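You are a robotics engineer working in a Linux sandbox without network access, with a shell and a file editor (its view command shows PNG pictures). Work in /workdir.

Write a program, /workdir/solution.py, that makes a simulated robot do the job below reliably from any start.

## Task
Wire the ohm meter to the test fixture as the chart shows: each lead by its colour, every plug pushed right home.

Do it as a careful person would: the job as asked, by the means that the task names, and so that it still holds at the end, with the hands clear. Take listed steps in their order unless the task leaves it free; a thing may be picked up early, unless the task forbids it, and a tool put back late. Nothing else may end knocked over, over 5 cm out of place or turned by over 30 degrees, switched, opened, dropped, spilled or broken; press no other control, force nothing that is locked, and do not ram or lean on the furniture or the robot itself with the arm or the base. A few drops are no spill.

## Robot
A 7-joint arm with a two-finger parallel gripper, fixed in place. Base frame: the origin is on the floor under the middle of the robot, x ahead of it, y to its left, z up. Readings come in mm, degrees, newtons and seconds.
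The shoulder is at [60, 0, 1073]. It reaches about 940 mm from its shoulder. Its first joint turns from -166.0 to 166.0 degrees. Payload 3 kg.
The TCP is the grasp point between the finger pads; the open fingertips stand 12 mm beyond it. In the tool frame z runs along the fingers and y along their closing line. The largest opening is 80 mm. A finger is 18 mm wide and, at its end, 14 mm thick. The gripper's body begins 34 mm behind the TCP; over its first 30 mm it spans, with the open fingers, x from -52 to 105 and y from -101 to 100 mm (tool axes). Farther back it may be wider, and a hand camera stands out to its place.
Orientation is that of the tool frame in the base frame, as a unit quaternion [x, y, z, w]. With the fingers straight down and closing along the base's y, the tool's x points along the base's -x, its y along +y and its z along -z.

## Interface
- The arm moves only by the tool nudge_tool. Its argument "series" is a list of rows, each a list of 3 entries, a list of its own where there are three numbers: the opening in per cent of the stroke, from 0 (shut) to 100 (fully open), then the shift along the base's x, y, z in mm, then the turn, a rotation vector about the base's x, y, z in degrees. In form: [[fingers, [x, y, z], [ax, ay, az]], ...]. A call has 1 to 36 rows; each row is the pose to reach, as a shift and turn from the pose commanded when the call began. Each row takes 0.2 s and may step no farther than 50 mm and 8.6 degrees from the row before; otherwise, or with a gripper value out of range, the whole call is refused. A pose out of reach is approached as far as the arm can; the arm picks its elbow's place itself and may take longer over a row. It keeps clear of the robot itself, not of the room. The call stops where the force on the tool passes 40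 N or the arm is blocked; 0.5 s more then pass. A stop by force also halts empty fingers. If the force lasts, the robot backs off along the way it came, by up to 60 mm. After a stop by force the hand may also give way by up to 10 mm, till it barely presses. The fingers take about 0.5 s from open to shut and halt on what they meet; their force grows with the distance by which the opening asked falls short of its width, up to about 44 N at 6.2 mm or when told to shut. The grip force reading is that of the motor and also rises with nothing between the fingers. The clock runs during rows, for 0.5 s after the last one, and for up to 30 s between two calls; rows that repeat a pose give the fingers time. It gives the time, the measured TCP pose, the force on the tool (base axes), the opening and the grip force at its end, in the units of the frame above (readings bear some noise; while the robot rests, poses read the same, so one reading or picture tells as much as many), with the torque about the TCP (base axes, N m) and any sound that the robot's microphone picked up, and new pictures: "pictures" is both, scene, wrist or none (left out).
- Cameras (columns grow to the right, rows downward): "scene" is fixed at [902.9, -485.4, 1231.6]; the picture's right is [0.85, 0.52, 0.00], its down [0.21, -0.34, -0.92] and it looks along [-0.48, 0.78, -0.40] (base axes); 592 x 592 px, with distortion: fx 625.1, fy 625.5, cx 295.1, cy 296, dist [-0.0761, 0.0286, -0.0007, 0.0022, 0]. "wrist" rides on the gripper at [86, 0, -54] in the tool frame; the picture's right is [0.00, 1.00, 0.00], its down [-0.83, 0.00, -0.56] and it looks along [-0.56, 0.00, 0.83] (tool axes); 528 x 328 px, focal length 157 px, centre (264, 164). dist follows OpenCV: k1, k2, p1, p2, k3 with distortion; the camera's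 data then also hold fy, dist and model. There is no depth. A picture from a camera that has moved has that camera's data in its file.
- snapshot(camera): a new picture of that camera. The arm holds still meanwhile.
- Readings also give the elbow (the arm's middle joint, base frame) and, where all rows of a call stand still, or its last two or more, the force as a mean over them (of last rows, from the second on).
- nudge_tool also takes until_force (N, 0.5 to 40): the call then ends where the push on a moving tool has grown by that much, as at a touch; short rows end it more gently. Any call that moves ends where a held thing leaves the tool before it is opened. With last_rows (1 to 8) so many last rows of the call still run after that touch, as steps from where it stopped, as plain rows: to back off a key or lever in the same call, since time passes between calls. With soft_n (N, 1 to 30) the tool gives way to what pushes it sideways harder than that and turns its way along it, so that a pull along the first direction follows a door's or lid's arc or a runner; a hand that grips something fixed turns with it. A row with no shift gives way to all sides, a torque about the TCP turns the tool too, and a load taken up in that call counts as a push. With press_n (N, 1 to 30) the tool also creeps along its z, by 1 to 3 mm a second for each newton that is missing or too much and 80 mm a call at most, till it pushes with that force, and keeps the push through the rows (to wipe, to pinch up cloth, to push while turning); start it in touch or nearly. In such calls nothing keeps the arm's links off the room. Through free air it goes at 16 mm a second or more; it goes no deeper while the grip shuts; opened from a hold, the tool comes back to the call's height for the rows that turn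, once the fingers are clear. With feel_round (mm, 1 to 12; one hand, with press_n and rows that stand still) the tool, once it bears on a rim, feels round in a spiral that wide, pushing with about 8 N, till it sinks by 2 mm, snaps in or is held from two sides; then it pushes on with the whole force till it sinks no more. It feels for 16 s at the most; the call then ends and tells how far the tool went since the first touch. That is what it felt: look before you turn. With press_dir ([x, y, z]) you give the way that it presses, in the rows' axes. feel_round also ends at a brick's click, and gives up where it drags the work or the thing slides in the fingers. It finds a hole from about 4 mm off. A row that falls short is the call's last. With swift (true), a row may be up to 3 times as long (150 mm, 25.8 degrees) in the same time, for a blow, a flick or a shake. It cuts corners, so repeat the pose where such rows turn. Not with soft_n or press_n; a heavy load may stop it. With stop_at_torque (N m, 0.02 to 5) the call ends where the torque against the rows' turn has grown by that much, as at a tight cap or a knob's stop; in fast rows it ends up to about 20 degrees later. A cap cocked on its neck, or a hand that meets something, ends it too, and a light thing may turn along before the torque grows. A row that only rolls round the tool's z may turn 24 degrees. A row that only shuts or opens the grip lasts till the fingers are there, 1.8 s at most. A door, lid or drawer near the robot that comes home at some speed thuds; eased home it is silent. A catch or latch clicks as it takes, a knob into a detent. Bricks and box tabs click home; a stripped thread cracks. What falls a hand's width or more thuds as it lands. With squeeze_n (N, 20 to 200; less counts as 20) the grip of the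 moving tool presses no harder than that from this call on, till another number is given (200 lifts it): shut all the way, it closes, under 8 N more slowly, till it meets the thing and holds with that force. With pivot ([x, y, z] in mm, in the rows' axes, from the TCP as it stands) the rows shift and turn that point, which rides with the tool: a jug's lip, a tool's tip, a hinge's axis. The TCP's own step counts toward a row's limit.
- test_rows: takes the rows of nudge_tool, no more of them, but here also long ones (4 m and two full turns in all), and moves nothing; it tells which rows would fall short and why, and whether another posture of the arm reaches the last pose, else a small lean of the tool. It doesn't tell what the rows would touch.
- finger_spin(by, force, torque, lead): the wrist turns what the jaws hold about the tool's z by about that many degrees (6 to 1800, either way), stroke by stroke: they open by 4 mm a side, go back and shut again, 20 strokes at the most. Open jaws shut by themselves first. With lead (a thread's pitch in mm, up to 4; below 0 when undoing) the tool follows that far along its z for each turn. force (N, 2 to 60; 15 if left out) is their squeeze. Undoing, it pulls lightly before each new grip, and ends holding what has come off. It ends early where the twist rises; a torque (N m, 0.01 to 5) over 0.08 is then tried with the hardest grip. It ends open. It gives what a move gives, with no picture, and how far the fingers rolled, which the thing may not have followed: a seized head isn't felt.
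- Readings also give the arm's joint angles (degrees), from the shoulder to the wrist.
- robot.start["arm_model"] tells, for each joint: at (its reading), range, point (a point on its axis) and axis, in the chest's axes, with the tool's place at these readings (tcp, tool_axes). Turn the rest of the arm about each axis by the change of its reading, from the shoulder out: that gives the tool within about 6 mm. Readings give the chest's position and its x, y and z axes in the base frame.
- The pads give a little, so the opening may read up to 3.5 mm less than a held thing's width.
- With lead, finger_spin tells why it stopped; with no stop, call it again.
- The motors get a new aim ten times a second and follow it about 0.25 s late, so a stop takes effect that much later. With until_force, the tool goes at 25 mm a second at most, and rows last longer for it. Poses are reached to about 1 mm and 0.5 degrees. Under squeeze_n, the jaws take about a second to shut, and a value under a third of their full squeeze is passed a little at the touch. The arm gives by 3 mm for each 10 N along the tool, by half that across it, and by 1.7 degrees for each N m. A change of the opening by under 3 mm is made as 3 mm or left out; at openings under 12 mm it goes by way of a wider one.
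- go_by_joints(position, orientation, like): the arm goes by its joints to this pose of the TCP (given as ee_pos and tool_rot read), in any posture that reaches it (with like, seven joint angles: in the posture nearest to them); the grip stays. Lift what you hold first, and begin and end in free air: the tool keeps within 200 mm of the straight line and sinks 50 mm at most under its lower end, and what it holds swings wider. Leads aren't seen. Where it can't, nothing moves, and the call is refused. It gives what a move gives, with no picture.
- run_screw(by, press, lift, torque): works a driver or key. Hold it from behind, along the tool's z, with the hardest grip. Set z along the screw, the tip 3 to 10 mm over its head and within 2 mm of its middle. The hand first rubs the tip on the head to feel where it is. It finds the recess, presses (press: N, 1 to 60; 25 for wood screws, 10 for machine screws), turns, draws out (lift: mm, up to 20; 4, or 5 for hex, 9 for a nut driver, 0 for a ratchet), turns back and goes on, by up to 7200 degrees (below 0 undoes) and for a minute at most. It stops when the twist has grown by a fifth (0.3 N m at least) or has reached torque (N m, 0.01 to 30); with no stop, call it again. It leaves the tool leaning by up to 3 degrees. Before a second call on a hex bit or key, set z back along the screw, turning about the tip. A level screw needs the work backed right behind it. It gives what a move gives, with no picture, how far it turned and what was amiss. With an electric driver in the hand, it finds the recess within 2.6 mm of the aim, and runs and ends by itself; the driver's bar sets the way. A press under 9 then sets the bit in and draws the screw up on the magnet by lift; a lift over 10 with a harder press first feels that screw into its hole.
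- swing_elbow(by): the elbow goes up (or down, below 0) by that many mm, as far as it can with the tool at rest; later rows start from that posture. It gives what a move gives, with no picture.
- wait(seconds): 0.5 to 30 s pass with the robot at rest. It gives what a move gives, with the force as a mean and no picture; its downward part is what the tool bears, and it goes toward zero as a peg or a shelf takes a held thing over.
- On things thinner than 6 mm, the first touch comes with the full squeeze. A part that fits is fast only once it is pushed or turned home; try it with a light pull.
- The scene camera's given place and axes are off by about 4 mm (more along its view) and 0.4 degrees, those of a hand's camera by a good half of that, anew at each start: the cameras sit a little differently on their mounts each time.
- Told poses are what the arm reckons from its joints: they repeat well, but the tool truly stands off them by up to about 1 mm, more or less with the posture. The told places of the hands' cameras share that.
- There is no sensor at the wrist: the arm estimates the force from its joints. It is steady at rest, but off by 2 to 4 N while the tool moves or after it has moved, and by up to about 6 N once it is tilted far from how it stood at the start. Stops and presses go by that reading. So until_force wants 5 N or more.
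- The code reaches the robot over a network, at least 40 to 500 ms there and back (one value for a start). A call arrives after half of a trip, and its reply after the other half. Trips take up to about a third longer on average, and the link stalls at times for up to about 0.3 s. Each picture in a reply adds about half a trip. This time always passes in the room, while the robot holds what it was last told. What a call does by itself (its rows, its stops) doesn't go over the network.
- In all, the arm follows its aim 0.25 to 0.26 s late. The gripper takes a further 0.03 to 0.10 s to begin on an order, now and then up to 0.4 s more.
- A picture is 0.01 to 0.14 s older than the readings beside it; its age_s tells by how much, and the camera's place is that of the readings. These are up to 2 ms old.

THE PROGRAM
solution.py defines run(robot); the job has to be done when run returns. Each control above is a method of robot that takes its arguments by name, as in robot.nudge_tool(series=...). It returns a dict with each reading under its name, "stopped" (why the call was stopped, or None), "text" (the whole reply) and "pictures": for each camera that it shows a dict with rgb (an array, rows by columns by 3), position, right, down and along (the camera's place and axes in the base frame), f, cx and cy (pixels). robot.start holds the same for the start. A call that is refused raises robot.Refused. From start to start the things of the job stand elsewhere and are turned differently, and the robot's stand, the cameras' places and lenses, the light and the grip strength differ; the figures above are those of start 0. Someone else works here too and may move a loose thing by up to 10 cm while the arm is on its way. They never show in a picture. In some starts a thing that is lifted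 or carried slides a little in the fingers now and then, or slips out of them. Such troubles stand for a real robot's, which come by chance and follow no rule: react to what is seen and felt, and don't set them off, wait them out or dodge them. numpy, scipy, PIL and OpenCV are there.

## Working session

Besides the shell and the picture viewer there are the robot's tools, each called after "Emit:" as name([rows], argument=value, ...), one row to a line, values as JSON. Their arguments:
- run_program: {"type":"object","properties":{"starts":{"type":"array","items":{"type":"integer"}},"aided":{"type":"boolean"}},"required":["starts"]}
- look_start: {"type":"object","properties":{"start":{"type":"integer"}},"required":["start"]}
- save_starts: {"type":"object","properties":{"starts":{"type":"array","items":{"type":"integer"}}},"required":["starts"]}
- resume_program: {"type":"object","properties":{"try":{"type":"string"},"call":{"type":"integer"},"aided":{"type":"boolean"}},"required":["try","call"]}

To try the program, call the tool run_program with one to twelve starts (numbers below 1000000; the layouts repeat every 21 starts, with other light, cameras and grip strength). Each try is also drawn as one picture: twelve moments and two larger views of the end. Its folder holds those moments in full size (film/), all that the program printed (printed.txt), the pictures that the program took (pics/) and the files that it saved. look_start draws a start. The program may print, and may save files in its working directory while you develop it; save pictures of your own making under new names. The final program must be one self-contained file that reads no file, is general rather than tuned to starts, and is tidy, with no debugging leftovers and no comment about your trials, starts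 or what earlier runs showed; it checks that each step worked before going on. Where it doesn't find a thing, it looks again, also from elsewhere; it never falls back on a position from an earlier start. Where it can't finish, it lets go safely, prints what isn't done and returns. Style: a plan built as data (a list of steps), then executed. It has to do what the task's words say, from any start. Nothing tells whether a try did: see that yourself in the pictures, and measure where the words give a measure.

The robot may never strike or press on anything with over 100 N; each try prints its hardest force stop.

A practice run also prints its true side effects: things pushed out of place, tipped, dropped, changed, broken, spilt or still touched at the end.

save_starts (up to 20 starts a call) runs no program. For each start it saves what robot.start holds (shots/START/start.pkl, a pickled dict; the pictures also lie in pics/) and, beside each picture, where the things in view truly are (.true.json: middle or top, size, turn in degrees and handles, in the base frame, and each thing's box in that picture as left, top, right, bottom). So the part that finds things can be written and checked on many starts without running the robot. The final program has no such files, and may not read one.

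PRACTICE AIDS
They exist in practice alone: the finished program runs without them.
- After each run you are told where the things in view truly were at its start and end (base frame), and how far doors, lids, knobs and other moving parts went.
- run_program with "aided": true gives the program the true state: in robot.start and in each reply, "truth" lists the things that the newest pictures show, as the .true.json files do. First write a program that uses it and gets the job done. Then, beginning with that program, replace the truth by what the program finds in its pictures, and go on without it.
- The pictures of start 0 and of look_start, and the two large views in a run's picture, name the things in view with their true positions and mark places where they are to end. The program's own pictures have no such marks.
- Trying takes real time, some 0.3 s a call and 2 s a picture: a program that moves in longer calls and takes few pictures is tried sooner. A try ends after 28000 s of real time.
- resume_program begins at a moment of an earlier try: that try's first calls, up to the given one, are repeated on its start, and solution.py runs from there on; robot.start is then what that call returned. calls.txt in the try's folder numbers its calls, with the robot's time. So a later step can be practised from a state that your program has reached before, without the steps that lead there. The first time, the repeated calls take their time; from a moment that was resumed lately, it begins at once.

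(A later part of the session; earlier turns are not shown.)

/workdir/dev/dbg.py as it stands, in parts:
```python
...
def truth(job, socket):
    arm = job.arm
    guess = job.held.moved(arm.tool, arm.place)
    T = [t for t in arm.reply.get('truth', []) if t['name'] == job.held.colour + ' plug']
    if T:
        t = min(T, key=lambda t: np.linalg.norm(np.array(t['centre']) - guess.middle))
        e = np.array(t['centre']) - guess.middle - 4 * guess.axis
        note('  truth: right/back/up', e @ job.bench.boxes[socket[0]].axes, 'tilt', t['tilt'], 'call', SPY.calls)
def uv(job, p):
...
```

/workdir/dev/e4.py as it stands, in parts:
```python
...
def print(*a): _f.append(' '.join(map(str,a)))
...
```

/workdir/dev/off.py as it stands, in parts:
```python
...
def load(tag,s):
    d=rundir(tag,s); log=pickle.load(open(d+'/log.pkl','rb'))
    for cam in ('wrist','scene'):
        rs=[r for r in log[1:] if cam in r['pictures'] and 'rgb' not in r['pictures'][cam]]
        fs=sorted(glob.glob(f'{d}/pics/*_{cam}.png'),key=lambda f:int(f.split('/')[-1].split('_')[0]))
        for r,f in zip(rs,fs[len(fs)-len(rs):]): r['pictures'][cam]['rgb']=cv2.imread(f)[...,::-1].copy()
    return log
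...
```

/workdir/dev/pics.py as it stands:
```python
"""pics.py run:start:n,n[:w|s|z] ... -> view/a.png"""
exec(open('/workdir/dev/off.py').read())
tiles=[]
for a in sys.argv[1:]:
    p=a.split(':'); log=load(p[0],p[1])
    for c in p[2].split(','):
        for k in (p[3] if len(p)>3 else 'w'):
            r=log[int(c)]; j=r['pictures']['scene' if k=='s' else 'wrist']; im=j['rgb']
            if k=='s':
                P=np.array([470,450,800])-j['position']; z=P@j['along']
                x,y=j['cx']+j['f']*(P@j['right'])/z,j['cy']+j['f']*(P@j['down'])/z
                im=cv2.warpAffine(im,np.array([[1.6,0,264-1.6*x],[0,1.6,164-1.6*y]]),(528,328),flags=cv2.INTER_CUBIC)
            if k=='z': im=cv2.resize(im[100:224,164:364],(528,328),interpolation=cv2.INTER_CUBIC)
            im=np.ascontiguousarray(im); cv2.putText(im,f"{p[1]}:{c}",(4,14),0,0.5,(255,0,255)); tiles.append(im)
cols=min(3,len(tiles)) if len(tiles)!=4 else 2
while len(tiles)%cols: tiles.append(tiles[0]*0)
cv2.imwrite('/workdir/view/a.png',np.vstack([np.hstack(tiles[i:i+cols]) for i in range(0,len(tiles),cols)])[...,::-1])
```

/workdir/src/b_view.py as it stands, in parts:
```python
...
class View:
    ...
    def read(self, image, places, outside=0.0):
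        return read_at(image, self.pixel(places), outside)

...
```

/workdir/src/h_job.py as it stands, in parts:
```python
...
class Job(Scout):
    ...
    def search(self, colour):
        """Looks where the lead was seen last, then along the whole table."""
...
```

```bash
cd /workdir; cat > dev/brief.py <<'EOF'
"""brief.py tag starts: prints only the connect blocks in which something was amiss"""
import sys,glob,re
for s in sys.argv[2].split(','):
    d=sorted(glob.glob(f'/workdir/runs/{sys.argv[1]}*_start{s}'))[-1]
    blocks=open(d+'/dbg.txt').read().split('\n== ')[1:]
    print('--- start',s,len(blocks),'blocks')
    for b in blocks:
        if re.search('TROUBLE|no snap|stir|Traceback|limit|refused|lay False',b) or len(sys.argv)>3:
            L=[l.strip() for l in b.split('\n') if not l.startswith(('lay True','end:')) or '#' in l]
            t=' | '.join(L); t=re.sub(r'(\d\.\d)\d',r'\1',t); t=re.sub(r' +',' ',t).replace(', ',',').replace("'",'')
            t=t.replace('truth: right/back/up','T').replace('clutter','cl').replace('it sank and bears again,or is he','sank').replace('the force on the tool changed by','')
            print('==',t[:int(sys.argv[4]) if len(sys.argv)>4 else 900])
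EOF
python3 dev/brief.py 010 0,1,3,4
```

```text
--- start 0 16 blocks
== red 29 #9 | found [(u-66 d90 e144 h-62,0.0),(u-85 d54 e179 h-62,0.0)] [((40.0,7,0),7),((0,0,12),56)] #10 | close u-88 d54 e179 h-63 0.0 moved 2.9 | take (0,0,12) cl 0.0 high -0.0 width 10.4 | spot [ 36.,-48.,0.] 30 35.6 | take (40.0,0.0,0.0) cl 0.0 high 4.7 width 10.4 #11 | carry (meter,0) -12 cost 28.4 wound 0.0 #12 #13 | T [-0.1,-2.5,1.1] tilt 8 call 60 | enter 2.6 [-1.1,-1.5,-8.2] it sank and bears again,or is h | push 9.2 3.2 True no snap | regrip 0.0 | TROUBLE the red plug slipped out of the fingers
== red 113 #20 #21 #22 #23 #24 | TROUBLE no free red plug is to be seen
== red 140 #25 #26 #27 #28 #29 | TROUBLE no free red plug is to be seen
== red 165 #30 #31 #32 #33 #34 | TROUBLE no free red plug is to be seen
== green 222 #41 | found [(u48 d81 e172 h103,0.0)] [((0,0,-12),50)] #42 | close u48 d82 e171 h104 0.0 moved 1.3 | take (0,0,-12) cl 0.0 high -0.0 width 10.4 | spot [-48.,-36.,0.] 15 16.1 | take (40.0,0.0,0.0) cl 0.0 high -0.0 width 10.7 #43 | carry (meter,4) -12 cost 35.1 wound 0.0 | lay True [-0.3,0.2,-0.5] #44 #45 | T [ 0.1,-1.2,0.3] tilt 11 call 260 | enter 2.1 [-3.4,4.7,-5.9] | stir (0,-5) touch -5.0 False | enter 5.6 [ -1.1,6.5,-11.2] | push -4.2 25.0 False no snap | regrip 0.0 | TROUBLE the green plug slipped out of the fingers
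== green 280 #46 #47 #48 #49 #50 | TROUBLE no free green plug is to be seen
== green 304 #51 #52 #53 #54 #55 | TROUBLE no free green plug is to be seen
== green 328 #56 #57 #58 #59 #60 | TROUBLE no free green plug is to be seen
--- start 1 11 blocks
== red 29 #9 | found [(u-52 d30 e205 h-92,0.0),(u-55 d71 e164 h-92,0.0)] [((0,0,16),64),((0,0,12),50)] #10 | close u-54 d31 e204 h-92 0.0 moved 1.5 | take (0,0,16) cl 0.0 high 0.7 width 9.4 | spot [-72.,-84.,0.] -30 29.2 | [43 t=56] nudge_tool stopped in row 7: the held thing left the tool; the commanded pose is now the measured one [ 0.3,1.4,-0.1] | TROUBLE the red plug slipped out of the fingers
== red 83 #17 | found [(u-2 d117 e97 h-166,0.0)] [((40.0,-7,0),10)] #18 | close u-2 d117 e97 h-166 0.0 moved 0.3 | take (40.0,-7,0) cl 5.3 high 0.7 width 10.9 #19 | carry (meter,0) 0 cost 16.6 wound 0.0 | refused it found no way there; nothing moved | lay False [ 0.3,1.4,-2.9] | lay True [ 1.8,1.5,-1.3] #20 #21 | T [ 1. ,-1. ,-0.3] tilt 2 call 111 | enter -0.1 [ -1.8,0.2,-13.2] it sank and bears again,or is h | push -0.3 0.0 True SNAP #22
== green 155 #29 | found [(u17 d103 e111 h120,0.0)] [((0,0,0),42)] #30 | close u18 d103 e111 h120 0.0 moved 1.1 | take (0,0,0) cl 0.0 high 0.9 width 10.7 | spot [-24.,-36.,0.] 15 11.2 | take (40.0,0.0,0.0) cl 0.0 high 0.9 width 10.9 #31 | carry (meter,4) -12 cost 26.4 wound 0.0 | refused it found no way there; nothing moved | lay False [-0.4,0.7,-2.7] | lay True [1.9,1.1,1.3] #32 #33 | T [ 0.5,-2. ,-1.2] tilt 0 call 192 | enter 5.1 [ -1.5,0.1,-12.5] it sank and bears again,or is h | push 0.7 1.7 True SNAP #34
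== yellow 228 #41 | found [(u94 d97 e116 h127,0.0)] [((0,0,-7),45)] #42 | close u95 d97 e116 h127 0.0 moved 1.2 | take (0,0,-7) cl 0.0 high 0.8 width 10.7 | spot [-24.,-36.,0.] 15 11.7 | take (40.0,0.0,0.0) cl 0.0 high 0.8 width 10.9 #43 | carry (meter,1) 0 cost 19.3 wound 0.0 | refused it found no way there; nothing moved | lay False [ 1. ,-1. ,-0.9] | lay True [2.5,1.7,0.9] #44 #45 | T [ 0.7,-0.9,-2.6] tilt 1 call 265 | enter -0.6 [ -0.7,0.3,-11. ] it sank and bears again,or is h | push 1.5 1.1 True SNAP #46
== black 303 #53 | found [(u-153 d153 e82 h-155,0.0)] [((40.0,0,0),2)] #54 | close u-153 d153 e82 h-155 0.0 moved 0.4 | take (40.0,0,0) cl 0.0 high 0.7 width 10.9 #55 | carry (fixture,4) 0 cost 23.1 wound 0.0 | refused it found no way there; nothing moved | lay False [ 1.7,-0.4,-2.7] | lay True [ 1.1,2.2,-1.1] #56 #57 | T [ 0.1,-0.8,-1.6] tilt 0 call 330 | enter 9.3 [-1.1,0.2,-9.3] | push 0.7 -1.2 True SNAP #58
== blue 364 #65 | found [(u434 d212 e165 h-131,0.0)] [((40.0,0,0),2)] #66 | close u434 d212 e164 h-131 0.0 moved 0.9 | take (40.0,0,0) cl 0.8 high 0.8 width 10.9 #67 | carry (meter,2) -12 cost 26.4 wound 0.0 | refused it found no way there; nothing moved | lay False [ 1.9,1.7,-1.2] | lay True [1.2,0.7,0.1] #68 #69 | T [ 0.9,-1. ,-0.6] tilt 1 call 393 | enter 1.0 [ -1.1,-0.1,-13.8] it sank and bears again,or is h | push -0.7 23.4 False SNAP #70 #71 | 
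--- start 3 14 blocks
== green 113 #21 #22 #23 #24 #25 | TROUBLE no free green plug is to be seen
== green 138 #26 #27 #28 #29 #30 | TROUBLE no free green plug is to be seen
== green 163 #31 #32 #33 #34 #35 | TROUBLE no free green plug is to be seen
== green 188 #36 #37 #38 #39 #40 | TROUBLE no free green plug is to be seen
== green 212 #41 #42 #43 #44 #45 | TROUBLE no free green plug is to be seen
== yellow 331 #64 | found [(u31 d143 e98 h164,0.0)] [((40.0,0,0),21)] #65 | close u32 d143 e97 h163 0.0 moved 0.7 | take (40.0,0,0) cl 37.6 high 0.0 width 11.2 #66 | carry (meter,1) 12 cost 23.8 wound 0.0 | lay True [ 1.5,2.6,-2.1] #67 #68 | T [ 0.2,-2.2,0.5] tilt 6 call 359 | enter 7.1 [-0.9,-0.4,-7.2] : the force on the tool changed b | push 8.8 -0.6 True no snap | regrip 11.5 | push 1.1 3.6 True no snap | regrip 11.2 | stir (0,-5) touch -5.0 False | enter 9.8 [ 0. ,-0.2,-9.8] | push 4.7 2.5 True no snap | regrip 11.5 | push 1.2 4.8 True no snap | regrip 11.2 | stir (0,-18) touch -5.0 False | enter 10.2 [ -0.1,0.3,-10.2] | push 4.1 -0.4 True no snap | regrip 11.2 | push 4.7 2.2 True no snap | regrip 10.8 | stir (0,18) touch -5.0 False | enter 10.1 [ 0.1,0.4,-10.1] | push 3.3 4.7 True no snap | regrip 11.2 | push 3.5 0.3 True no snap | regrip 11.5 | stir (7,-8) touch -5.0 False | enter 10.
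--- start 4 19 blocks
== green 28 #9 | found [(u129 d74 e181 h113,0.0),(u113 d36 e218 h114,0.0)] [((0,0,-12),50),((0,0,-16),59)] #10 | close u113 d37 e217 h113 0.0 moved 0.9 | take (0,0,-16) cl 0.0 high 0.1 width 10.1 | spot [-60.,-72.,0.] -15 40.0 | take (40.0,0.0,0.0) cl 0.0 high -0.0 width 10.4 #11 | carry (fixture,2) 0 cost 29.4 wound 0.0 #12 #13 | T [ 0.5,0.5,-10.8] tilt 1 call 60 | enter 2.5 [ 0.7,0.1,-4.9] | stir (0,-5) touch 3.0 True #14 | T [-0.1,-1.5,-8.9] tilt 9 call 73 | enter -7.6 [-4.4,-3.4,5.7] | stir (0,-18) touch 3.0 False | enter -2.7 [ 2.1,-7.1,-12.8] it sank and bears again,or is h | push -3.5 19.6 False no snap | regrip 10.1 | push -3.0 20.6 False no snap | [95 t=181] nudge_tool stopped in row 1: the force on the tool passed its limit at 40 N (the readings are from after the stop); the c [0.6,0. ,1.4] | regrip 0.0 | TROUBLE the green plug slipped out of the fingers
== green 98 #15 | found [(u111 d72 e182 h140,0.0)] [((0,0,-12),50)] #16 | close u111 d72 e181 h140 0.0 moved 0.4 | take (0,0,-12) cl 0.0 high 0.0 width 10.4 | spot [ 0.,-72.,0.] 30 20.1 | take (40.0,0.0,0.0) cl 0.0 high 0.0 width 10.8 #17 | carry (fixture,2) 0 cost 22.8 wound 0.0 #18 #19 | T [-0.6,-0.6,-1. ] tilt 1 call 128 | enter -9.7 [-5.2,2. ,-2.5] it sank and bears again,or is h | stir (0,-5) touch 3.0 False | enter 8.2 [ 0.8,-0.7,-8.3] : the force on the tool changed b | push -0.7 -0.1 True SNAP #20
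== green 144 #21 #22 #23 #24 #25 | TROUBLE no free green plug is to be seen
== green 166 #26 #27 #28 #29 #30 | TROUBLE no free green plug is to be seen
== green 189 #31 #32 #33 #34 #35 | TROUBLE no free green plug is to be seen
== red 241 #42 | found [(u-153 d87 e146 h-129,0.0)] [((0,0,12),50)] #43 | close u-153 d87 e146 h-129 0.0 moved 0.8 | take (0,0,12) cl 2.8 high 0.2 width 10.4 | spot [ 0.,-72.,0.] 0 18.9 | take (40.0,0.0,0.0) cl 0.0 high 0.1 width 10.8 #44 | carry (fixture,1) 12 cost 25.5 wound 0.0 | refused it found no way there; nothing moved | lay False [ 1.4,-0.7,-0.3] | lay True [ 0.9,2.2,-1.4] #45 #46 | T [-0.4,-0.4,1.2] tilt 1 call 278 | enter 3.6 [ 0.4,-0.3,-15.5] it sank and bears again,or is h | push -2.5 23.2 False SNAP #47
== yellow 378 #66 | found [(u53 d166 e82 h162,0.0)] [((40.0,0,0),2)] #67 | close u53 d166 e82 h162 0.0 moved 0.2 | take (40.0,0,0) cl 1.3 high 0.1 width 10.4 #68 | carry (meter,1) 0 cost 16.8 wound 0.0 | refused it found no way there; nothing moved | lay False [ 0.5,0.2,-0.4] | lay True [-0.9,-0.8,-1. ] #69 #70 | T [-0.4,-1. ,0.1] tilt 4 call 405 | enter 0.9 [ 4.1,5.4,-4. ] | stir (0,-5) touch -3.9 False | enter 4.0 [ 0.4,5.2,-9.6] | push -7.8 13.3 False no snap | regrip 0.0 | TROUBLE the yellow plug slipped out of the fingers
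== yellow 425 #71 #72 #73 #74 #75 | TROUBLE no free yellow plug is to be seen
== yellow 448 #76 #77 #78 #79 #80 | TROUBLE no free yellow plug is to be seen
== yellow 474 #81 #82 #83 #84 #85 | TROUBLE no free yellow plug is to be seen
== blue 529 #92 | found [(u444 d217 e195 h-126,0.0)] [((40.0,0,0),2)] #93 | close u445 d218 e194 h-126 0.0 moved 1.0 | take (40.0,0,0) cl 0.3 high 0.2 width 10.4 #94 | carry (meter,2) -12 cost 26.6 wound 0.0 | lay True [-1.2,0.2,-2.4] #95 #96 | T [-0.7,-1.7,-0.6] tilt 9 call 559 | enter 0.6 [ 7.2,0.9,-6.2] | push -7.1 14.7 False no snap | regrip 0.0 | TROUBLE the blue plug slipped out of the fingers
== blue 569 #97 #98 #99 #100 #101 | TROUBLE no free blue plug is to be seen
== blue 592 #102 #103 #104 #105 #106 | TROUBLE no free blue plug is to be seen
== blue 617 #107 #108 #109 #110 #111 | TROUBLE no free blue plug is to be seen #112 | 
```

```bash
cd /workdir && python3 dev/pics.py 010:0:43,44,45 010:4:11,12,13 010:4:94,95,96 010:3:65,67,68; python3 - <<'EOF'
exec(open('/workdir/dev/off.py').read())
for s in (0,1,3,4):
    log=load('010',s); out=[]
    for n,r in enumerate(log[1:],1):
        if r['width']<13:
            R=Rotation.from_quat(r['tool_rot']).as_matrix(); p=np.array(r['ee_pos'])
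            T=[t for t in r['truth'] if 'plug' in t['name']]
            t=min(T,key=lambda t:np.linalg.norm(t['centre']-p)); loc=(t['centre']-p)@R
            ax=np.array([np.cos(np.radians(40)),0,np.sin(np.radians(40))]); rad=np.array([-ax[2],0,ax[0]])
            exp=np.degrees(np.arccos(abs((R@ax)[2])))
            out.append('#%d %s a%.0f r%.0f t%.0f'%(n,t['name'][:3],loc@ax,loc@rad,t['tilt']-exp))
    print(s,'; '.join(out))
EOF
```

```text
0 #11 red a9 r12 t-9; #12 red a9 r13 t9; #13 red a9 r12 t8; #16 red a12 r11 t0; #17 red a11 r10 t1; #18 red a12 r10 t1; #37 gre a12 r9 t1; #38 gre a12 r9 t1; #39 gre a12 r9 t2; #43 gre a10 r10 t1; #44 gre a10 r8 t11; #45 gre a10 r9 t11; #63 bla a9 r10 t0; #64 bla a10 r9 t1; #65 bla a10 r10 t1; #69 bla a7 r10 t0; #70 bla a7 r9 t0; #71 bla a7 r9 t-1; #75 yel a12 r10 t0; #76 yel a12 r9 t1; #77 yel a12 r9 t0; #81 yel a12 r10 t0; #82 yel a12 r10 t-0; #83 yel a12 r10 t-0; #87 blu a11 r9 t1; #88 blu a10 r8 t2; #89 blu a10 r9 t3; #93 blu a10 r10 t1; #94 blu a11 r10 t-0; #95 blu a10 r9 t-0
1 #13 red a11 r10 t-1; #14 red a11 r10 t2; #15 red a11 r10 t1; #19 red a11 r10 t2; #20 red a12 r10 t1; #21 red a10 r10 t1; #25 gre a11 r11 t1; #26 gre a12 r9 t2; #27 gre a12 r9 t2; #31 gre a11 r10 t0; #32 gre a12 r10 t-0; #33 gre a12 r9 t-0; #37 yel a11 r10 t0; #38 yel a11 r9 t1; #39 yel a11 r9 t1; #43 yel a11 r10 t0; #44 yel a12 r10 t1; #45 yel a12 r10 t1; #49 bla a10 r10 t0; #50 bla a10 r10 t1; #51 bla a10 r9 t1; #55 bla a11 r10 t0; #56 bla a11 r9 t-0; #57 bla a11 r9 t-0; #61 blu a12 r10 t0; #62 blu a12 r9 t1; #63 blu a12 r9 t1; #67 blu a11 r10 t0; #68 blu a11 r10 t-0; #69 blu a11 r10 t0
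3 #11 red a11 r9 t0; #12 red a11 r9 t2; #13 red a12 r9 t2; #17 red a11 r9 t0; #18 red a11 r8 t4; #19 red a11 r9 t3; #48 bla a11 r9 t0; #49 bla a11 r9 t1; #50 bla a11 r9 t0; #54 bla a10 r10 t0; #55 bla a10 r9 t1; #56 bla a10 r10 t1; #60 yel a11 r9 t1; #61 yel a11 r9 t1; #62 yel a10 r9 t1; #66 yel a9 r8 t-10; #67 yel a9 r7 t6; #68 yel a10 r8 t6; #71 yel a10 r10 t1; #72 yel a10 r10 t2; #73 yel a11 r9 t0; #77 blu a10 r9 t1; #78 blu a10 r9 t1; #79 blu a10 r8 t2; #83 blu a10 r9 t0; #84 blu a11 r9 t1; #85 blu a11 r9 t-0
4 #11 gre a22 r10 t1; #12 gre a21 r10 t1; #13 gre a21 r11 t1; #14 gre a19 r9 t8; #17 gre a11 r9 t1; #18 gre a11 r9 t2; #19 gre a11 r9 t0; #38 red a10 r9 t-1; #39 red a11 r9 t1; #40 red a10 r9 t1; #44 red a8 r9 t0; #45 red a9 r10 t1; #46 red a9 r10 t1; #50 bla a11 r11 t0; #51 bla a11 r10 t1; #52 bla a12 r10 t1; #56 bla a11 r10 t0; #57 bla a11 r11 t-0; #58 bla a11 r11 t-1; #62 yel a10 r9 t0; #63 yel a10 r10 t1; #64 yel a10 r10 t1; #68 yel a10 r10 t0; #69 yel a11 r9 t4; #70 yel a10 r9 t4; #88 blu a10 r10 t0; #89 blu a11 r10 t1; #90 blu a10 r10 t1; #94 blu a10 r10 t0; #95 blu a10 r7 t9; #96 blu a10 r8 t9
```

View /workdir/view/a.png

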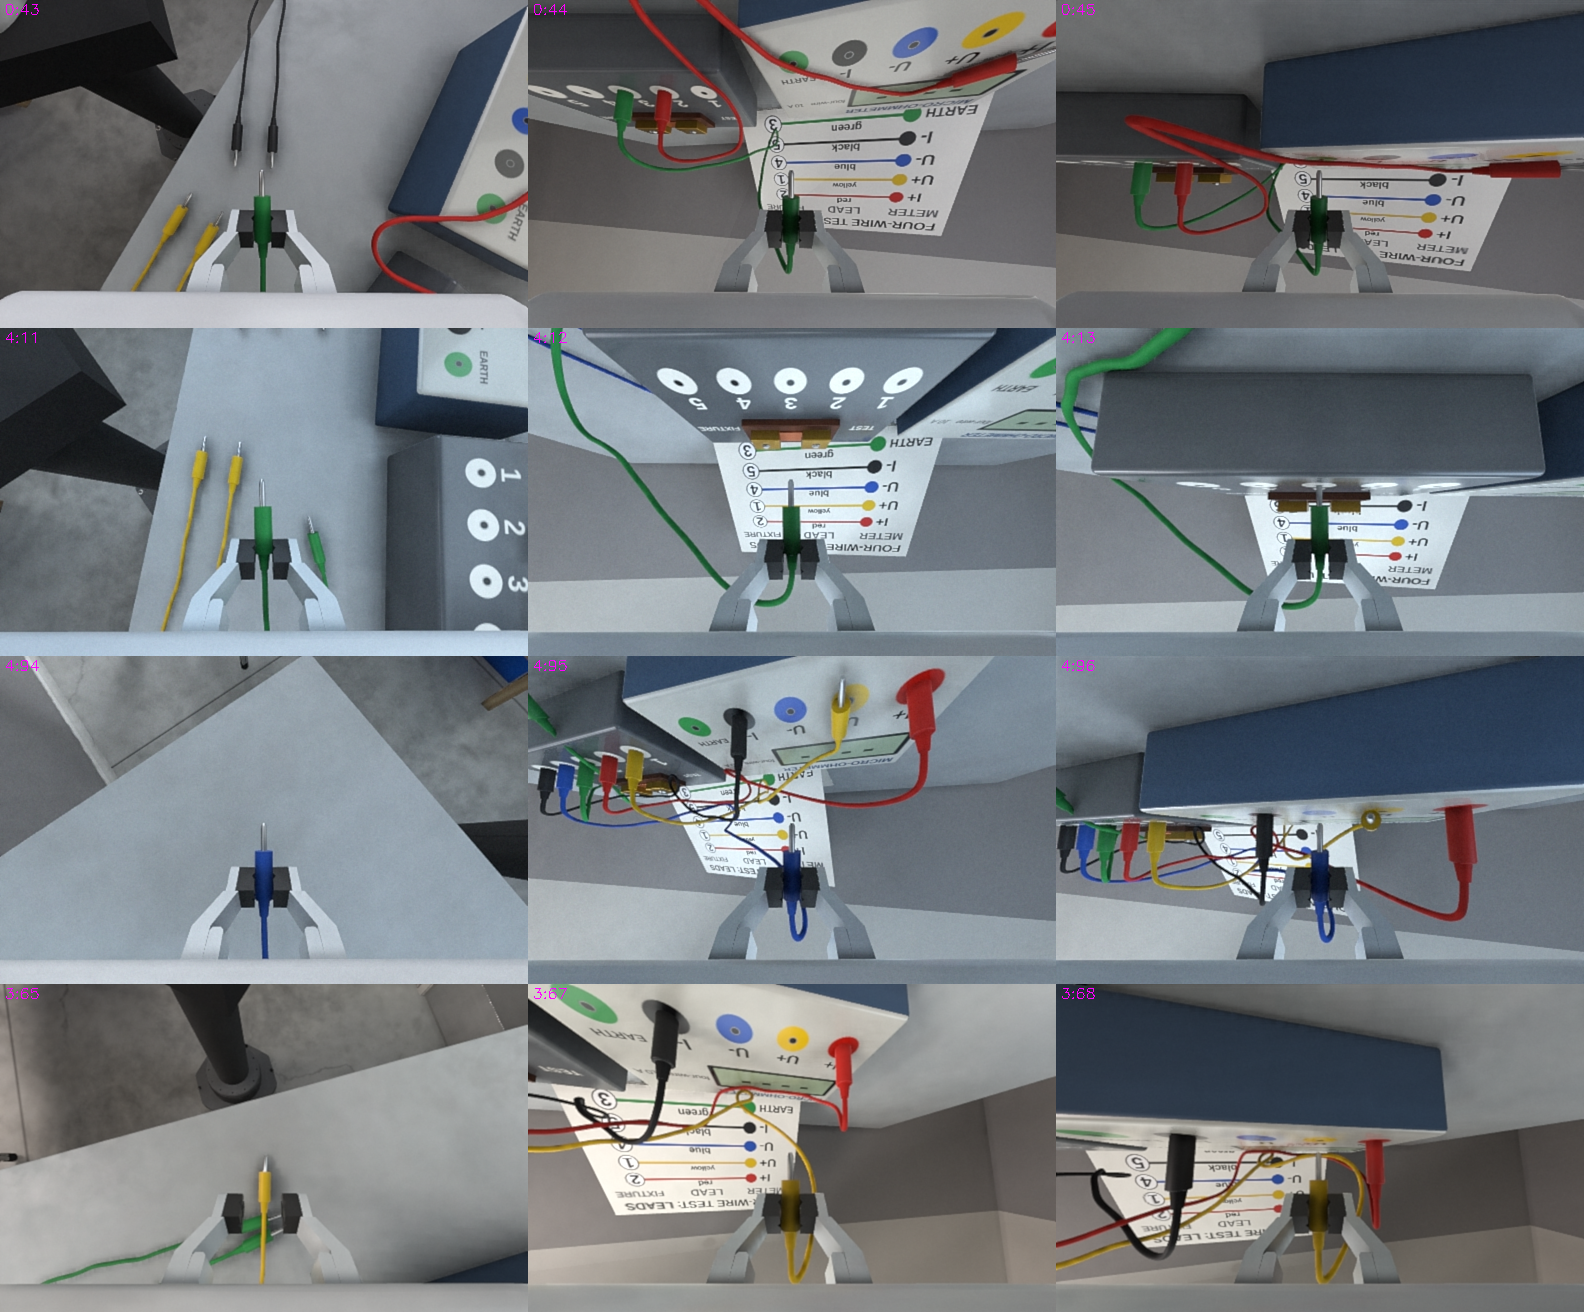

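```bash
cd /workdir; ls; ls src dev runs; wc -l src/*.py; cat src/a_base.py src/b_view.py
```

```text
dev
pics
runs
shots
solution.py
src
start0
view
dev:
brief.py
build.py
dbg.py
e1.py
e2.py
e3.py
e4.py
e5.py
hand.py
helpers.py
kin.py
lib.py
off.py
pics.py
r_survey.py
sheet.py
t_grip.py
t_plugs.py
util.py

runs:
003_start0
004_start0
005_start0
006_start1
006_start10
006_start11
006_start15
006_start20
006_start6
006_start7
006_start9
007_start0
008_start0
008_start1
008_start10
008_start2
008_start3
008_start4
008_start5
008_start6
008_start7
008_start8
008_start9
009_start0
009_start1
009_start2
010_start0
010_start1
010_start3
010_start4

src:
a_base.py
b_view.py
c_leads.py
d_bench.py
e_arm.py
f_look.py
g_grip.py
h_job.py
  158 src/a_base.py
  207 src/b_view.py
  121 src/c_leads.py
  147 src/d_bench.py
  102 src/e_arm.py
   96 src/f_look.py
   51 src/g_grip.py
  381 src/h_job.py
 1263 total
"""Wire the ohm meter to the test fixture as the chart shows.

Plugs lie flat and the sockets face up, so a plug is gripped with the fingers leaning 45 degrees
toward its pin and set in with the fingers leaning 45 degrees the other way.
Lengths are in mm, angles in degrees unless a name says otherwise.
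"""
import itertools

import cv2
import numpy as np
from scipy import ndimage, optimize
from scipy.spatial.transform import Rotation

UP = np.array([0.0, 0.0, 1.0])
COLOURS = ("red", "yellow", "blue", "black", "green")

# The instruments: a row of five sockets near the front of each box's top.
PITCH, DISC_RADIUS = 40.0, 11.5
BOX_HALF_LENGTH, BOX_FRONT, BOX_BACK, BOX_HEIGHT = 110.0, 32.0, 108.0, 55.0

# A plug, along its axis from the middle of the barrel toward the pin.
BARREL_RADIUS, BARREL_HALF, PIN_LENGTH, RELIEF_LENGTH, CORD_RADIUS = 6.0, 15.0, 18.0, 10.0, 2.0

# The hand, in tool axes.
CAMERA_AT, CAMERA_TILT = np.array([86.0, 0.0, -54.0]), 34.1
FINGER_END, FINGER_HALF_WIDTH, FINGER_THICKNESS, STROKE = 12.0, 9.0, 14.0, 80.0
GIVE = 0.25  # mm for each newton on the tool
SHOULDER, SHOULDER_HEIGHT, WRIST_RADIUS = np.array([60.0, 0.0, 0.0]), 333.0, 75.0

# The grip's lean, the opening of idle fingers, the height to look at a plug from and to come over a socket at.
LEAN, FINGERS_AJAR, HOVER, STAGE = 40.0, 24.0, 65.0, 80.0


class Trouble(Exception):
    """A step did not work out."""


# ---------------------------------------------------------------- geometry

def unit(v):
    v = np.asarray(v, float)
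    return v / np.linalg.norm(v)


def towards(heading):
    a = np.radians(heading)
    return np.stack([np.cos(a), np.sin(a), np.zeros_like(a)], -1)


def heading_of(v):
    return float(np.degrees(np.arctan2(v[1], v[0])))


def wrap(angle):
    return (angle + 180.0) % 360.0 - 180.0


def at_height(p, z):
    return np.array([p[0], p[1], z], float)


def turn(axis, angle):
    return Rotation.from_rotvec(np.radians(angle) * np.asarray(axis, float)).as_matrix()


def tool_axes(heading, lean):
    """The fingers lean from straight down toward heading; the camera is on the opposite side."""
    h, a = towards(heading), np.radians(lean)
    z = h * np.sin(a) - UP * np.cos(a)
    x = -h * np.cos(a) - UP * np.sin(a)
    return np.column_stack([x, np.cross(z, x), z])


def camera_pose(place, heading, pitch):
    """The tool pose that puts the hand camera at place, tipped from straight down toward heading."""
    axes = tool_axes(heading, pitch - CAMERA_TILT)
    return np.asarray(place, float) - axes @ CAMERA_AT, axes


def corners(xs, ys, zs):
    return np.array(list(itertools.product(xs, ys, zs)), float)


class Kinematics:
    """The arm's joints, from the model that the robot tells. Joint angles are in radians here."""

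    def __init__(self, start):
        model, chest = start["arm_model"], np.array(start["chest position"], float)
        self.zero, self.limits = np.radians(model["at"]), np.radians(model["range"])
        self.points = np.array(model["point"], float) + chest
        self.axes = np.array([unit(a) for a in model["axis"]])
        self.tcp = np.array(model["tcp"], float) + chest
        self.tool = Rotation.from_matrix(np.array(model["tool_axes"]).T).as_matrix()
        self.skew = np.array([np.cross(np.eye(3), a) for a in self.axes])
        self.skew2 = self.skew @ self.skew

    def forward(self, q):
        """TCPs, tool axes, joint points and joint axes of a stack of postures."""
        rot, shift = np.tile(np.eye(3), (len(q), 1, 1)), np.zeros((len(q), 3))
        points, axes = np.empty((len(q), 7, 3)), np.empty((len(q), 7, 3))
        sin, vers = np.sin(q - self.zero), 1 - np.cos(q - self.zero)
        for j in range(7):
            points[:, j], axes[:, j] = rot @ self.points[j] + shift, rot @ self.axes[j]
            rot = rot @ (np.eye(3) + sin[:, j, None, None] * self.skew[j] + vers[:, j, None, None] * self.skew2[j])
            shift = points[:, j] - rot @ self.points[j]
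        return rot @ self.tcp + shift, rot @ self.tool, points, axes

    def margins(self, q):
        return np.minimum(q - self.limits[:, 0], self.limits[:, 1] - q)

    def solve(self, place, tool, seeds, rounds=40):
        """Postures near the seeds that reach the pose, eased off the joint limits, and their misses."""
        q = np.array(seeds, float)
        for i in range(rounds + 1):
            tcp, rot, points, axes = self.forward(q)
            error = np.hstack([(place - tcp) / 300, Rotation.from_matrix(tool @ rot.transpose(0, 2, 1)).as_rotvec()])
            if i == rounds:
                return q, 300 * np.linalg.norm(error, axis=1)
            jac_t = np.concatenate([np.cross(axes, tcp[:, None] - points) / 300, axes], 2)
            jac = jac_t.transpose(0, 2, 1)
            inverse = jac_t @ np.linalg.inv(jac @ jac_t + 1e-3 * np.eye(6))
            step = (inverse @ error[..., None])[..., 0]
            if i < rounds - 5:
                ease = np.sign(self.limits.mean(1) - q) * np.clip(0.65 - self.margins(q), 0, None) * 0.4
                step += ease - (inverse @ (jac @ ease[..., None]))[..., 0]
            step *= np.minimum(1, 0.4 / np.maximum(abs(step).max(1, keepdims=True), 1e-9))
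            q = np.clip(q + step, self.limits[:, 0], self.limits[:, 1])

    def postures(self, place, tool, near, floor):
        """Comfortable postures for a pose as (cost, joints), the best first."""
        azimuth = heading_of(place - SHOULDER)
        seeds = [near] + [np.radians([azimuth - 0.8 * swing, 45, swing, 115, roll, 40, spin])
                          for swing, roll in ((0, 0), (0, 70), (0, -70), (55, -130), (-55, 130), (45, 0), (-45, 0))
                          for spin in (-170, -50, 70)]
        q, miss = self.solve(place, tool, seeds)
        points = self.forward(q)[2]
        margin = np.degrees(self.margins(q).min(1))
        good = ((miss < 1) & (margin > 7) & (abs(q[:, 2]) < 1.7)
                & (points[:, 3, 2] > floor + 280) & (points[:, 4, 2] > floor + 130))
        cost = 0.12 * np.degrees(np.linalg.norm(q - near, axis=1)) + 2.0 * np.clip(22 - margin, 0, None)
        found = []
        for i in np.argsort(cost):
            if good[i] and all(abs(q[i] - other).max() > 0.5 for _, other in found):
                found.append((cost[i], q[i]))
        return found

    def follow(self, q, places):
        """Bends the postures q, by the shoulder and elbow alone, till their TCPs are at places."""
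        q = q.copy()
        for _ in range(12):
            tcp, _, points, axes = self.forward(q)
            jac_t = np.cross(axes, tcp[:, None] - points)[:, :4] / 300
            gain = jac_t @ np.linalg.inv(jac_t.transpose(0, 2, 1) @ jac_t + 3e-3 * np.eye(3))
            q[:, :4] += np.clip((gain @ ((places - tcp) / 300)[..., None])[..., 0], -0.2, 0.2)
            q = np.clip(q, self.limits[:, 0] + 0.05, self.limits[:, 1] - 0.05)
        return q


# ---------------------------------------------------------------- pictures

class Sheet:
    """A level grid of pixels in the room; its columns run along heading, its rows to the left of that."""

    def __init__(self, centre, heading, half_length, half_width, scale=1.0):
        self.centre, self.heading, self.scale = np.array(centre, float), heading, scale
        self.across, self.left = towards(heading), towards(heading + 90)
        self.middle = np.array([round(half_length * scale), round(half_width * scale)])
        self.shape = (2 * self.middle[1] + 1, 2 * self.middle[0] + 1)

    def place(self, pixel):
        offset = (np.asarray(pixel, float) - self.middle) / self.scale
        return self.centre + offset[..., :1] * self.across + offset[..., 1:] * self.left

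    def pixel(self, place):
        offset = np.asarray(place, float) - self.centre
        return np.stack([offset @ self.across, offset @ self.left], -1) * self.scale + self.middle

    def places(self):
        rows, columns = np.indices(self.shape)
        return self.place(np.stack([columns, rows], -1))


def read_at(image, pixels, outside=0.0):
    """The image's values at any array of (column, row) positions."""
    pixels = np.asarray(pixels, np.float32)
    grid = pixels if pixels.ndim == 3 else pixels.reshape(-1, 1, 2)
    parts = [cv2.remap(image, grid[i:i + 30000], None, cv2.INTER_LINEAR,
                       borderMode=cv2.BORDER_CONSTANT, borderValue=(outside,) * 4)
             for i in range(0, len(grid), 30000)]
    return np.concatenate(parts).reshape(pixels.shape[:-1] + image.shape[2:])


class View:
    """A picture of the hand camera. mount is that camera's error (shift, turn in radians) in its own axes."""

    def __init__(self, reply, mount):
        picture = reply["pictures"]["wrist"]
        self.rgb = np.asarray(picture["rgb"], np.float32) / 255
        self.focal, self.centre = picture["f"], np.array([picture["cx"], picture["cy"]]) - 0.5
        self.told_place = np.array(picture["position"], float)
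        told = np.column_stack([picture["right"], picture["down"], picture["along"]])
        self.told_axes = Rotation.from_matrix(told).as_matrix()
        self.tcp, self.tool = np.array(reply["ee_pos"], float), Rotation.from_quat(reply["tool_rot"]).as_matrix()
        self.remount(mount)
        self.open = self.past_the_hand(reply["width"])

    def remount(self, mount):
        self.place = self.told_place + self.told_axes @ mount[:3]
        self.axes = self.told_axes @ Rotation.from_rotvec(mount[3:]).as_matrix()

    def pixel(self, places):
        local = (np.asarray(places, float) - self.place) @ self.axes
        return np.clip(local[..., :2] / np.maximum(local[..., 2:], 1e-3) * self.focal + self.centre, -5e3, 5e3)

    def ray(self, pixels):
        flat = (np.asarray(pixels, float) - self.centre) / self.focal
        return np.concatenate([flat, np.ones_like(flat[..., :1])], -1) @ self.axes.T

    def on_level(self, pixels, z):
        ray = self.ray(pixels)
        return self.place + ray * (z - self.place[2]) / np.minimum(ray[..., 2:], -1e-3)

    def hull(self, places, grow=0):
        """The mask of the convex outline of some places."""
        mask = np.zeros(self.rgb.shape[:2], np.uint8)
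        cv2.fillConvexPoly(mask, cv2.convexHull(np.round(self.pixel(places)).astype(np.int32)), 1)
        return cv2.dilate(mask, np.ones((2 * grow + 1,) * 2, np.uint8)) > 0

    def past_the_hand(self, width):
        """1 where the picture shows the room, 0 where it shows the hand."""
        hidden = self.hull(self.tcp + corners((-20, 20), (-101, 101), (-34, -45)) @ self.tool.T, 5)
        for side in (-1, 1):
            tip = corners((-9, 9), side * (width / 2 + np.array([0, FINGER_THICKNESS])), (-7, FINGER_END))
            root = corners((-10, 10), side * (width / 2 + np.array([6, 27])), (-24, -40))
            hidden |= self.hull(self.tcp + np.vstack([tip, root]) @ self.tool.T, 3)
        return (~hidden).astype(np.float32)

    def read(self, image, places, outside=0.0):
        return read_at(image, self.pixel(places), outside)

    def shows(self, places):
        return self.read(self.open, places) > 0.99


def where_the_colours_are(picture, level):
    """The rough middle of the coloured things that the scene camera sees within reach, or None."""
    hsv = cv2.cvtColor(np.ascontiguousarray(picture["rgb"]), cv2.COLOR_RGB2HSV)
    rows, columns = np.nonzero((hsv[..., 1] > 110) & (hsv[..., 2] > 50))
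    rays = (np.array(picture["along"]) + np.outer((columns - picture["cx"]) / picture["f"], picture["right"])
            + np.outer((rows - picture["cy"]) / picture["f"], picture["down"]))
    rays = rays[rays[:, 2] < -0.05]
    places = np.array(picture["position"]) + rays * (level - picture["position"][2]) / rays[:, 2:]
    places = places[np.linalg.norm((places - SHOULDER)[:, :2], axis=1) < 900]
    return np.percentile(places, [3, 97], axis=0).mean(0) if len(places) > 100 else None


# ---------------------------------------------------------------- the instruments

class Box:
    """An instrument, placed by its middle socket; the sockets count from the left as seen from its front."""

    def __init__(self, middle, heading):
        self.middle, self.heading = np.array(middle, float), heading

    @property
    def axes(self):
        """Rightward along the row, backward, upward."""
        return np.column_stack([towards(self.heading), towards(self.heading + 90), UP])

    def sockets(self):
        return self.middle + np.outer(np.arange(-2, 3) * PITCH, self.axes[:, 0])

    def corners(self, grow=0.0):
        local = corners((-BOX_HALF_LENGTH - grow, BOX_HALF_LENGTH + grow), (-BOX_FRONT - grow, BOX_BACK + grow),
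                        (-BOX_HEIGHT, grow))
        return self.middle + local @ self.axes.T

    def distance(self, places):
        """How far places are from the case; below 0 inside it."""
        local = (places - self.middle) @ self.axes
        over = np.stack([abs(local[..., 0]) - BOX_HALF_LENGTH,
                         np.maximum(-BOX_FRONT - local[..., 1], local[..., 1] - BOX_BACK), local[..., 2]], -1)
        return np.linalg.norm(np.maximum(over, 0), axis=-1) + np.minimum(over.max(-1), 0)


def find_rows(view, level):
    """Rows of five evenly spaced discs: the meter's are darker than its top, the fixture's lighter."""
    sheet = Sheet(at_height(view.place + 150 * unit(at_height(view.place - SHOULDER, 0)), level), 0, 480, 480, 0.7)
    places = sheet.places()
    image = cv2.GaussianBlur(np.log(view.read(view.rgb, places) + 0.06), (0, 0), 0.8)
    grid = sheet.pixel(places)
    ring = towards(np.arange(0, 360, 30.0))[:, :2] * sheet.scale
    steps = np.array([read_at(image, grid + 6.5 * d) - read_at(image, grid + 15.5 * d) for d in ring])
    mean = steps.mean(0)
    contrast = np.einsum("kijc,ijc->kij", steps, mean / (np.linalg.norm(mean, axis=-1, keepdims=True) + 1e-6))
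    score = np.sort(contrast, 0)[1:5].mean(0) * view.shows(places)
    rows, columns = np.nonzero((score == ndimage.maximum_filter(score, 9)) & (score > 0.25))
    spots, strength, lighter = places[rows, columns], score[rows, columns], mean[rows, columns].min(-1) > 0
    found = {}
    for name, kind in (("meter", ~lighter), ("fixture", lighter)):
        points, best = spots[kind], 0.0
        for a, b in itertools.combinations(points, 2):
            span = np.linalg.norm(b - a) / (4 * PITCH)
            if not 0.8 < span < 1.25:
                continue
            gaps = np.linalg.norm(np.linspace(a, b, 5)[:, None] - points, axis=-1)
            total = strength[kind][gaps.argmin(1)].sum()
            askew = wrap(heading_of(b - a) + 90 - heading_of(a + b - 2 * SHOULDER))
            if gaps.min(1).max() < 4.5 and total > best and abs(abs(askew) - 90) > 35:
                middle = view.place + (points[gaps.argmin(1)].mean(0) - view.place) / span
                found[name], best = Box(middle, heading_of(b - a if abs(askew) < 90 else a - b)), total
    return found


def centre_of_disc(view, guess):
    """The pixel of the middle of a socket's disc, from its outline, or None where too little of that shows."""
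    spokes, radii = towards(np.arange(0, 360, 7.5)), np.arange(6.5, 17.0, 0.25)
    image, centre = np.log(view.rgb + 0.1), np.array(guess, float)
    for slack in (4.5, 2.5, 1.5):
        places = centre + spokes[:, None] * radii[:, None]
        profile = view.read(image, places)
        step = np.median(profile[:, :6].mean(1) - profile[:, -16:-8].mean(1), 0)
        if np.linalg.norm(step) < 0.15:
            return None
        slope = -ndimage.gaussian_filter1d(profile @ step / (step @ step), 2.5, axis=1, order=1)
        weight = np.clip(slope * (abs(radii - DISC_RADIUS) < slack + 1), 0, None)
        weight = np.clip(weight - 0.5 * weight.max(1, keepdims=True), 0, None)
        radius = weight @ radii / (weight.sum(1) + 1e-9)
        use = view.shows(places).all(1) & (slope.max(1) > 0.02)
        model = np.column_stack([spokes[:, :2], np.ones(len(spokes))])
        for limit in (2.5, 1.2, 0.8):
            if use.sum() < 0.6 * len(spokes):
                return None
            fit = np.linalg.lstsq(model[use], radius[use], rcond=None)[0]
            use &= abs(model @ fit - radius) < limit
        centre[:2] += fit[:2]
    return view.pixel(centre) if abs(fit[2] - DISC_RADIUS) < 1.5 and np.hypot(*fit[:2]) < 0.6 else None


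def adjust(boxes, sightings):
    """Fits the boxes' places and the camera's mount to all sightings (view, box name, socket, pixel)."""
    names, views = list(boxes), list({id(s[0]): s[0] for s in sightings}.values())
    which = np.array([views.index(s[0]) for s in sightings])
    box_of, number = np.array([names.index(s[1]) for s in sightings]), np.array([s[2] - 2 for s in sightings])
    flat = np.array([(s[3] - s[0].centre) / s[0].focal for s in sightings])
    told_place = np.array([s[0].told_place for s in sightings])
    told_axes = np.array([s[0].told_axes for s in sightings])
    first = np.concatenate([np.zeros(6)] + [[*boxes[n].middle, boxes[n].heading] for n in names]
                           + [np.zeros(3 * len(views))])
    split = 6 + 4 * len(names)

    def misses(x):
        poses, wobble = x[6:split].reshape(-1, 4)[box_of], x[split:].reshape(-1, 3)
        places = poses[:, :3] + towards(poses[:, 3]) * (PITCH * number)[:, None]
        local = np.einsum("ni,nij->nj", places - told_place - wobble[which], told_axes) - x[:3]
        local = local @ Rotation.from_rotvec(x[3:6]).as_matrix()
        return np.concatenate([(local[:, :2] / local[:, 2:] - flat).ravel() / 0.0012, x[:3] / 4, x[3:6] / 0.008,
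                               wobble.ravel() / 0.5, (x[6:split] - first[6:split]) / 50])

    x = optimize.least_squares(misses, first, loss="soft_l1", f_scale=2.0, x_scale="jac", max_nfev=30).x
    for name, pose in zip(names, x[6:split].reshape(-1, 4)):
        boxes[name].middle, boxes[name].heading = pose[:3], pose[3]
    return x[:6]
```

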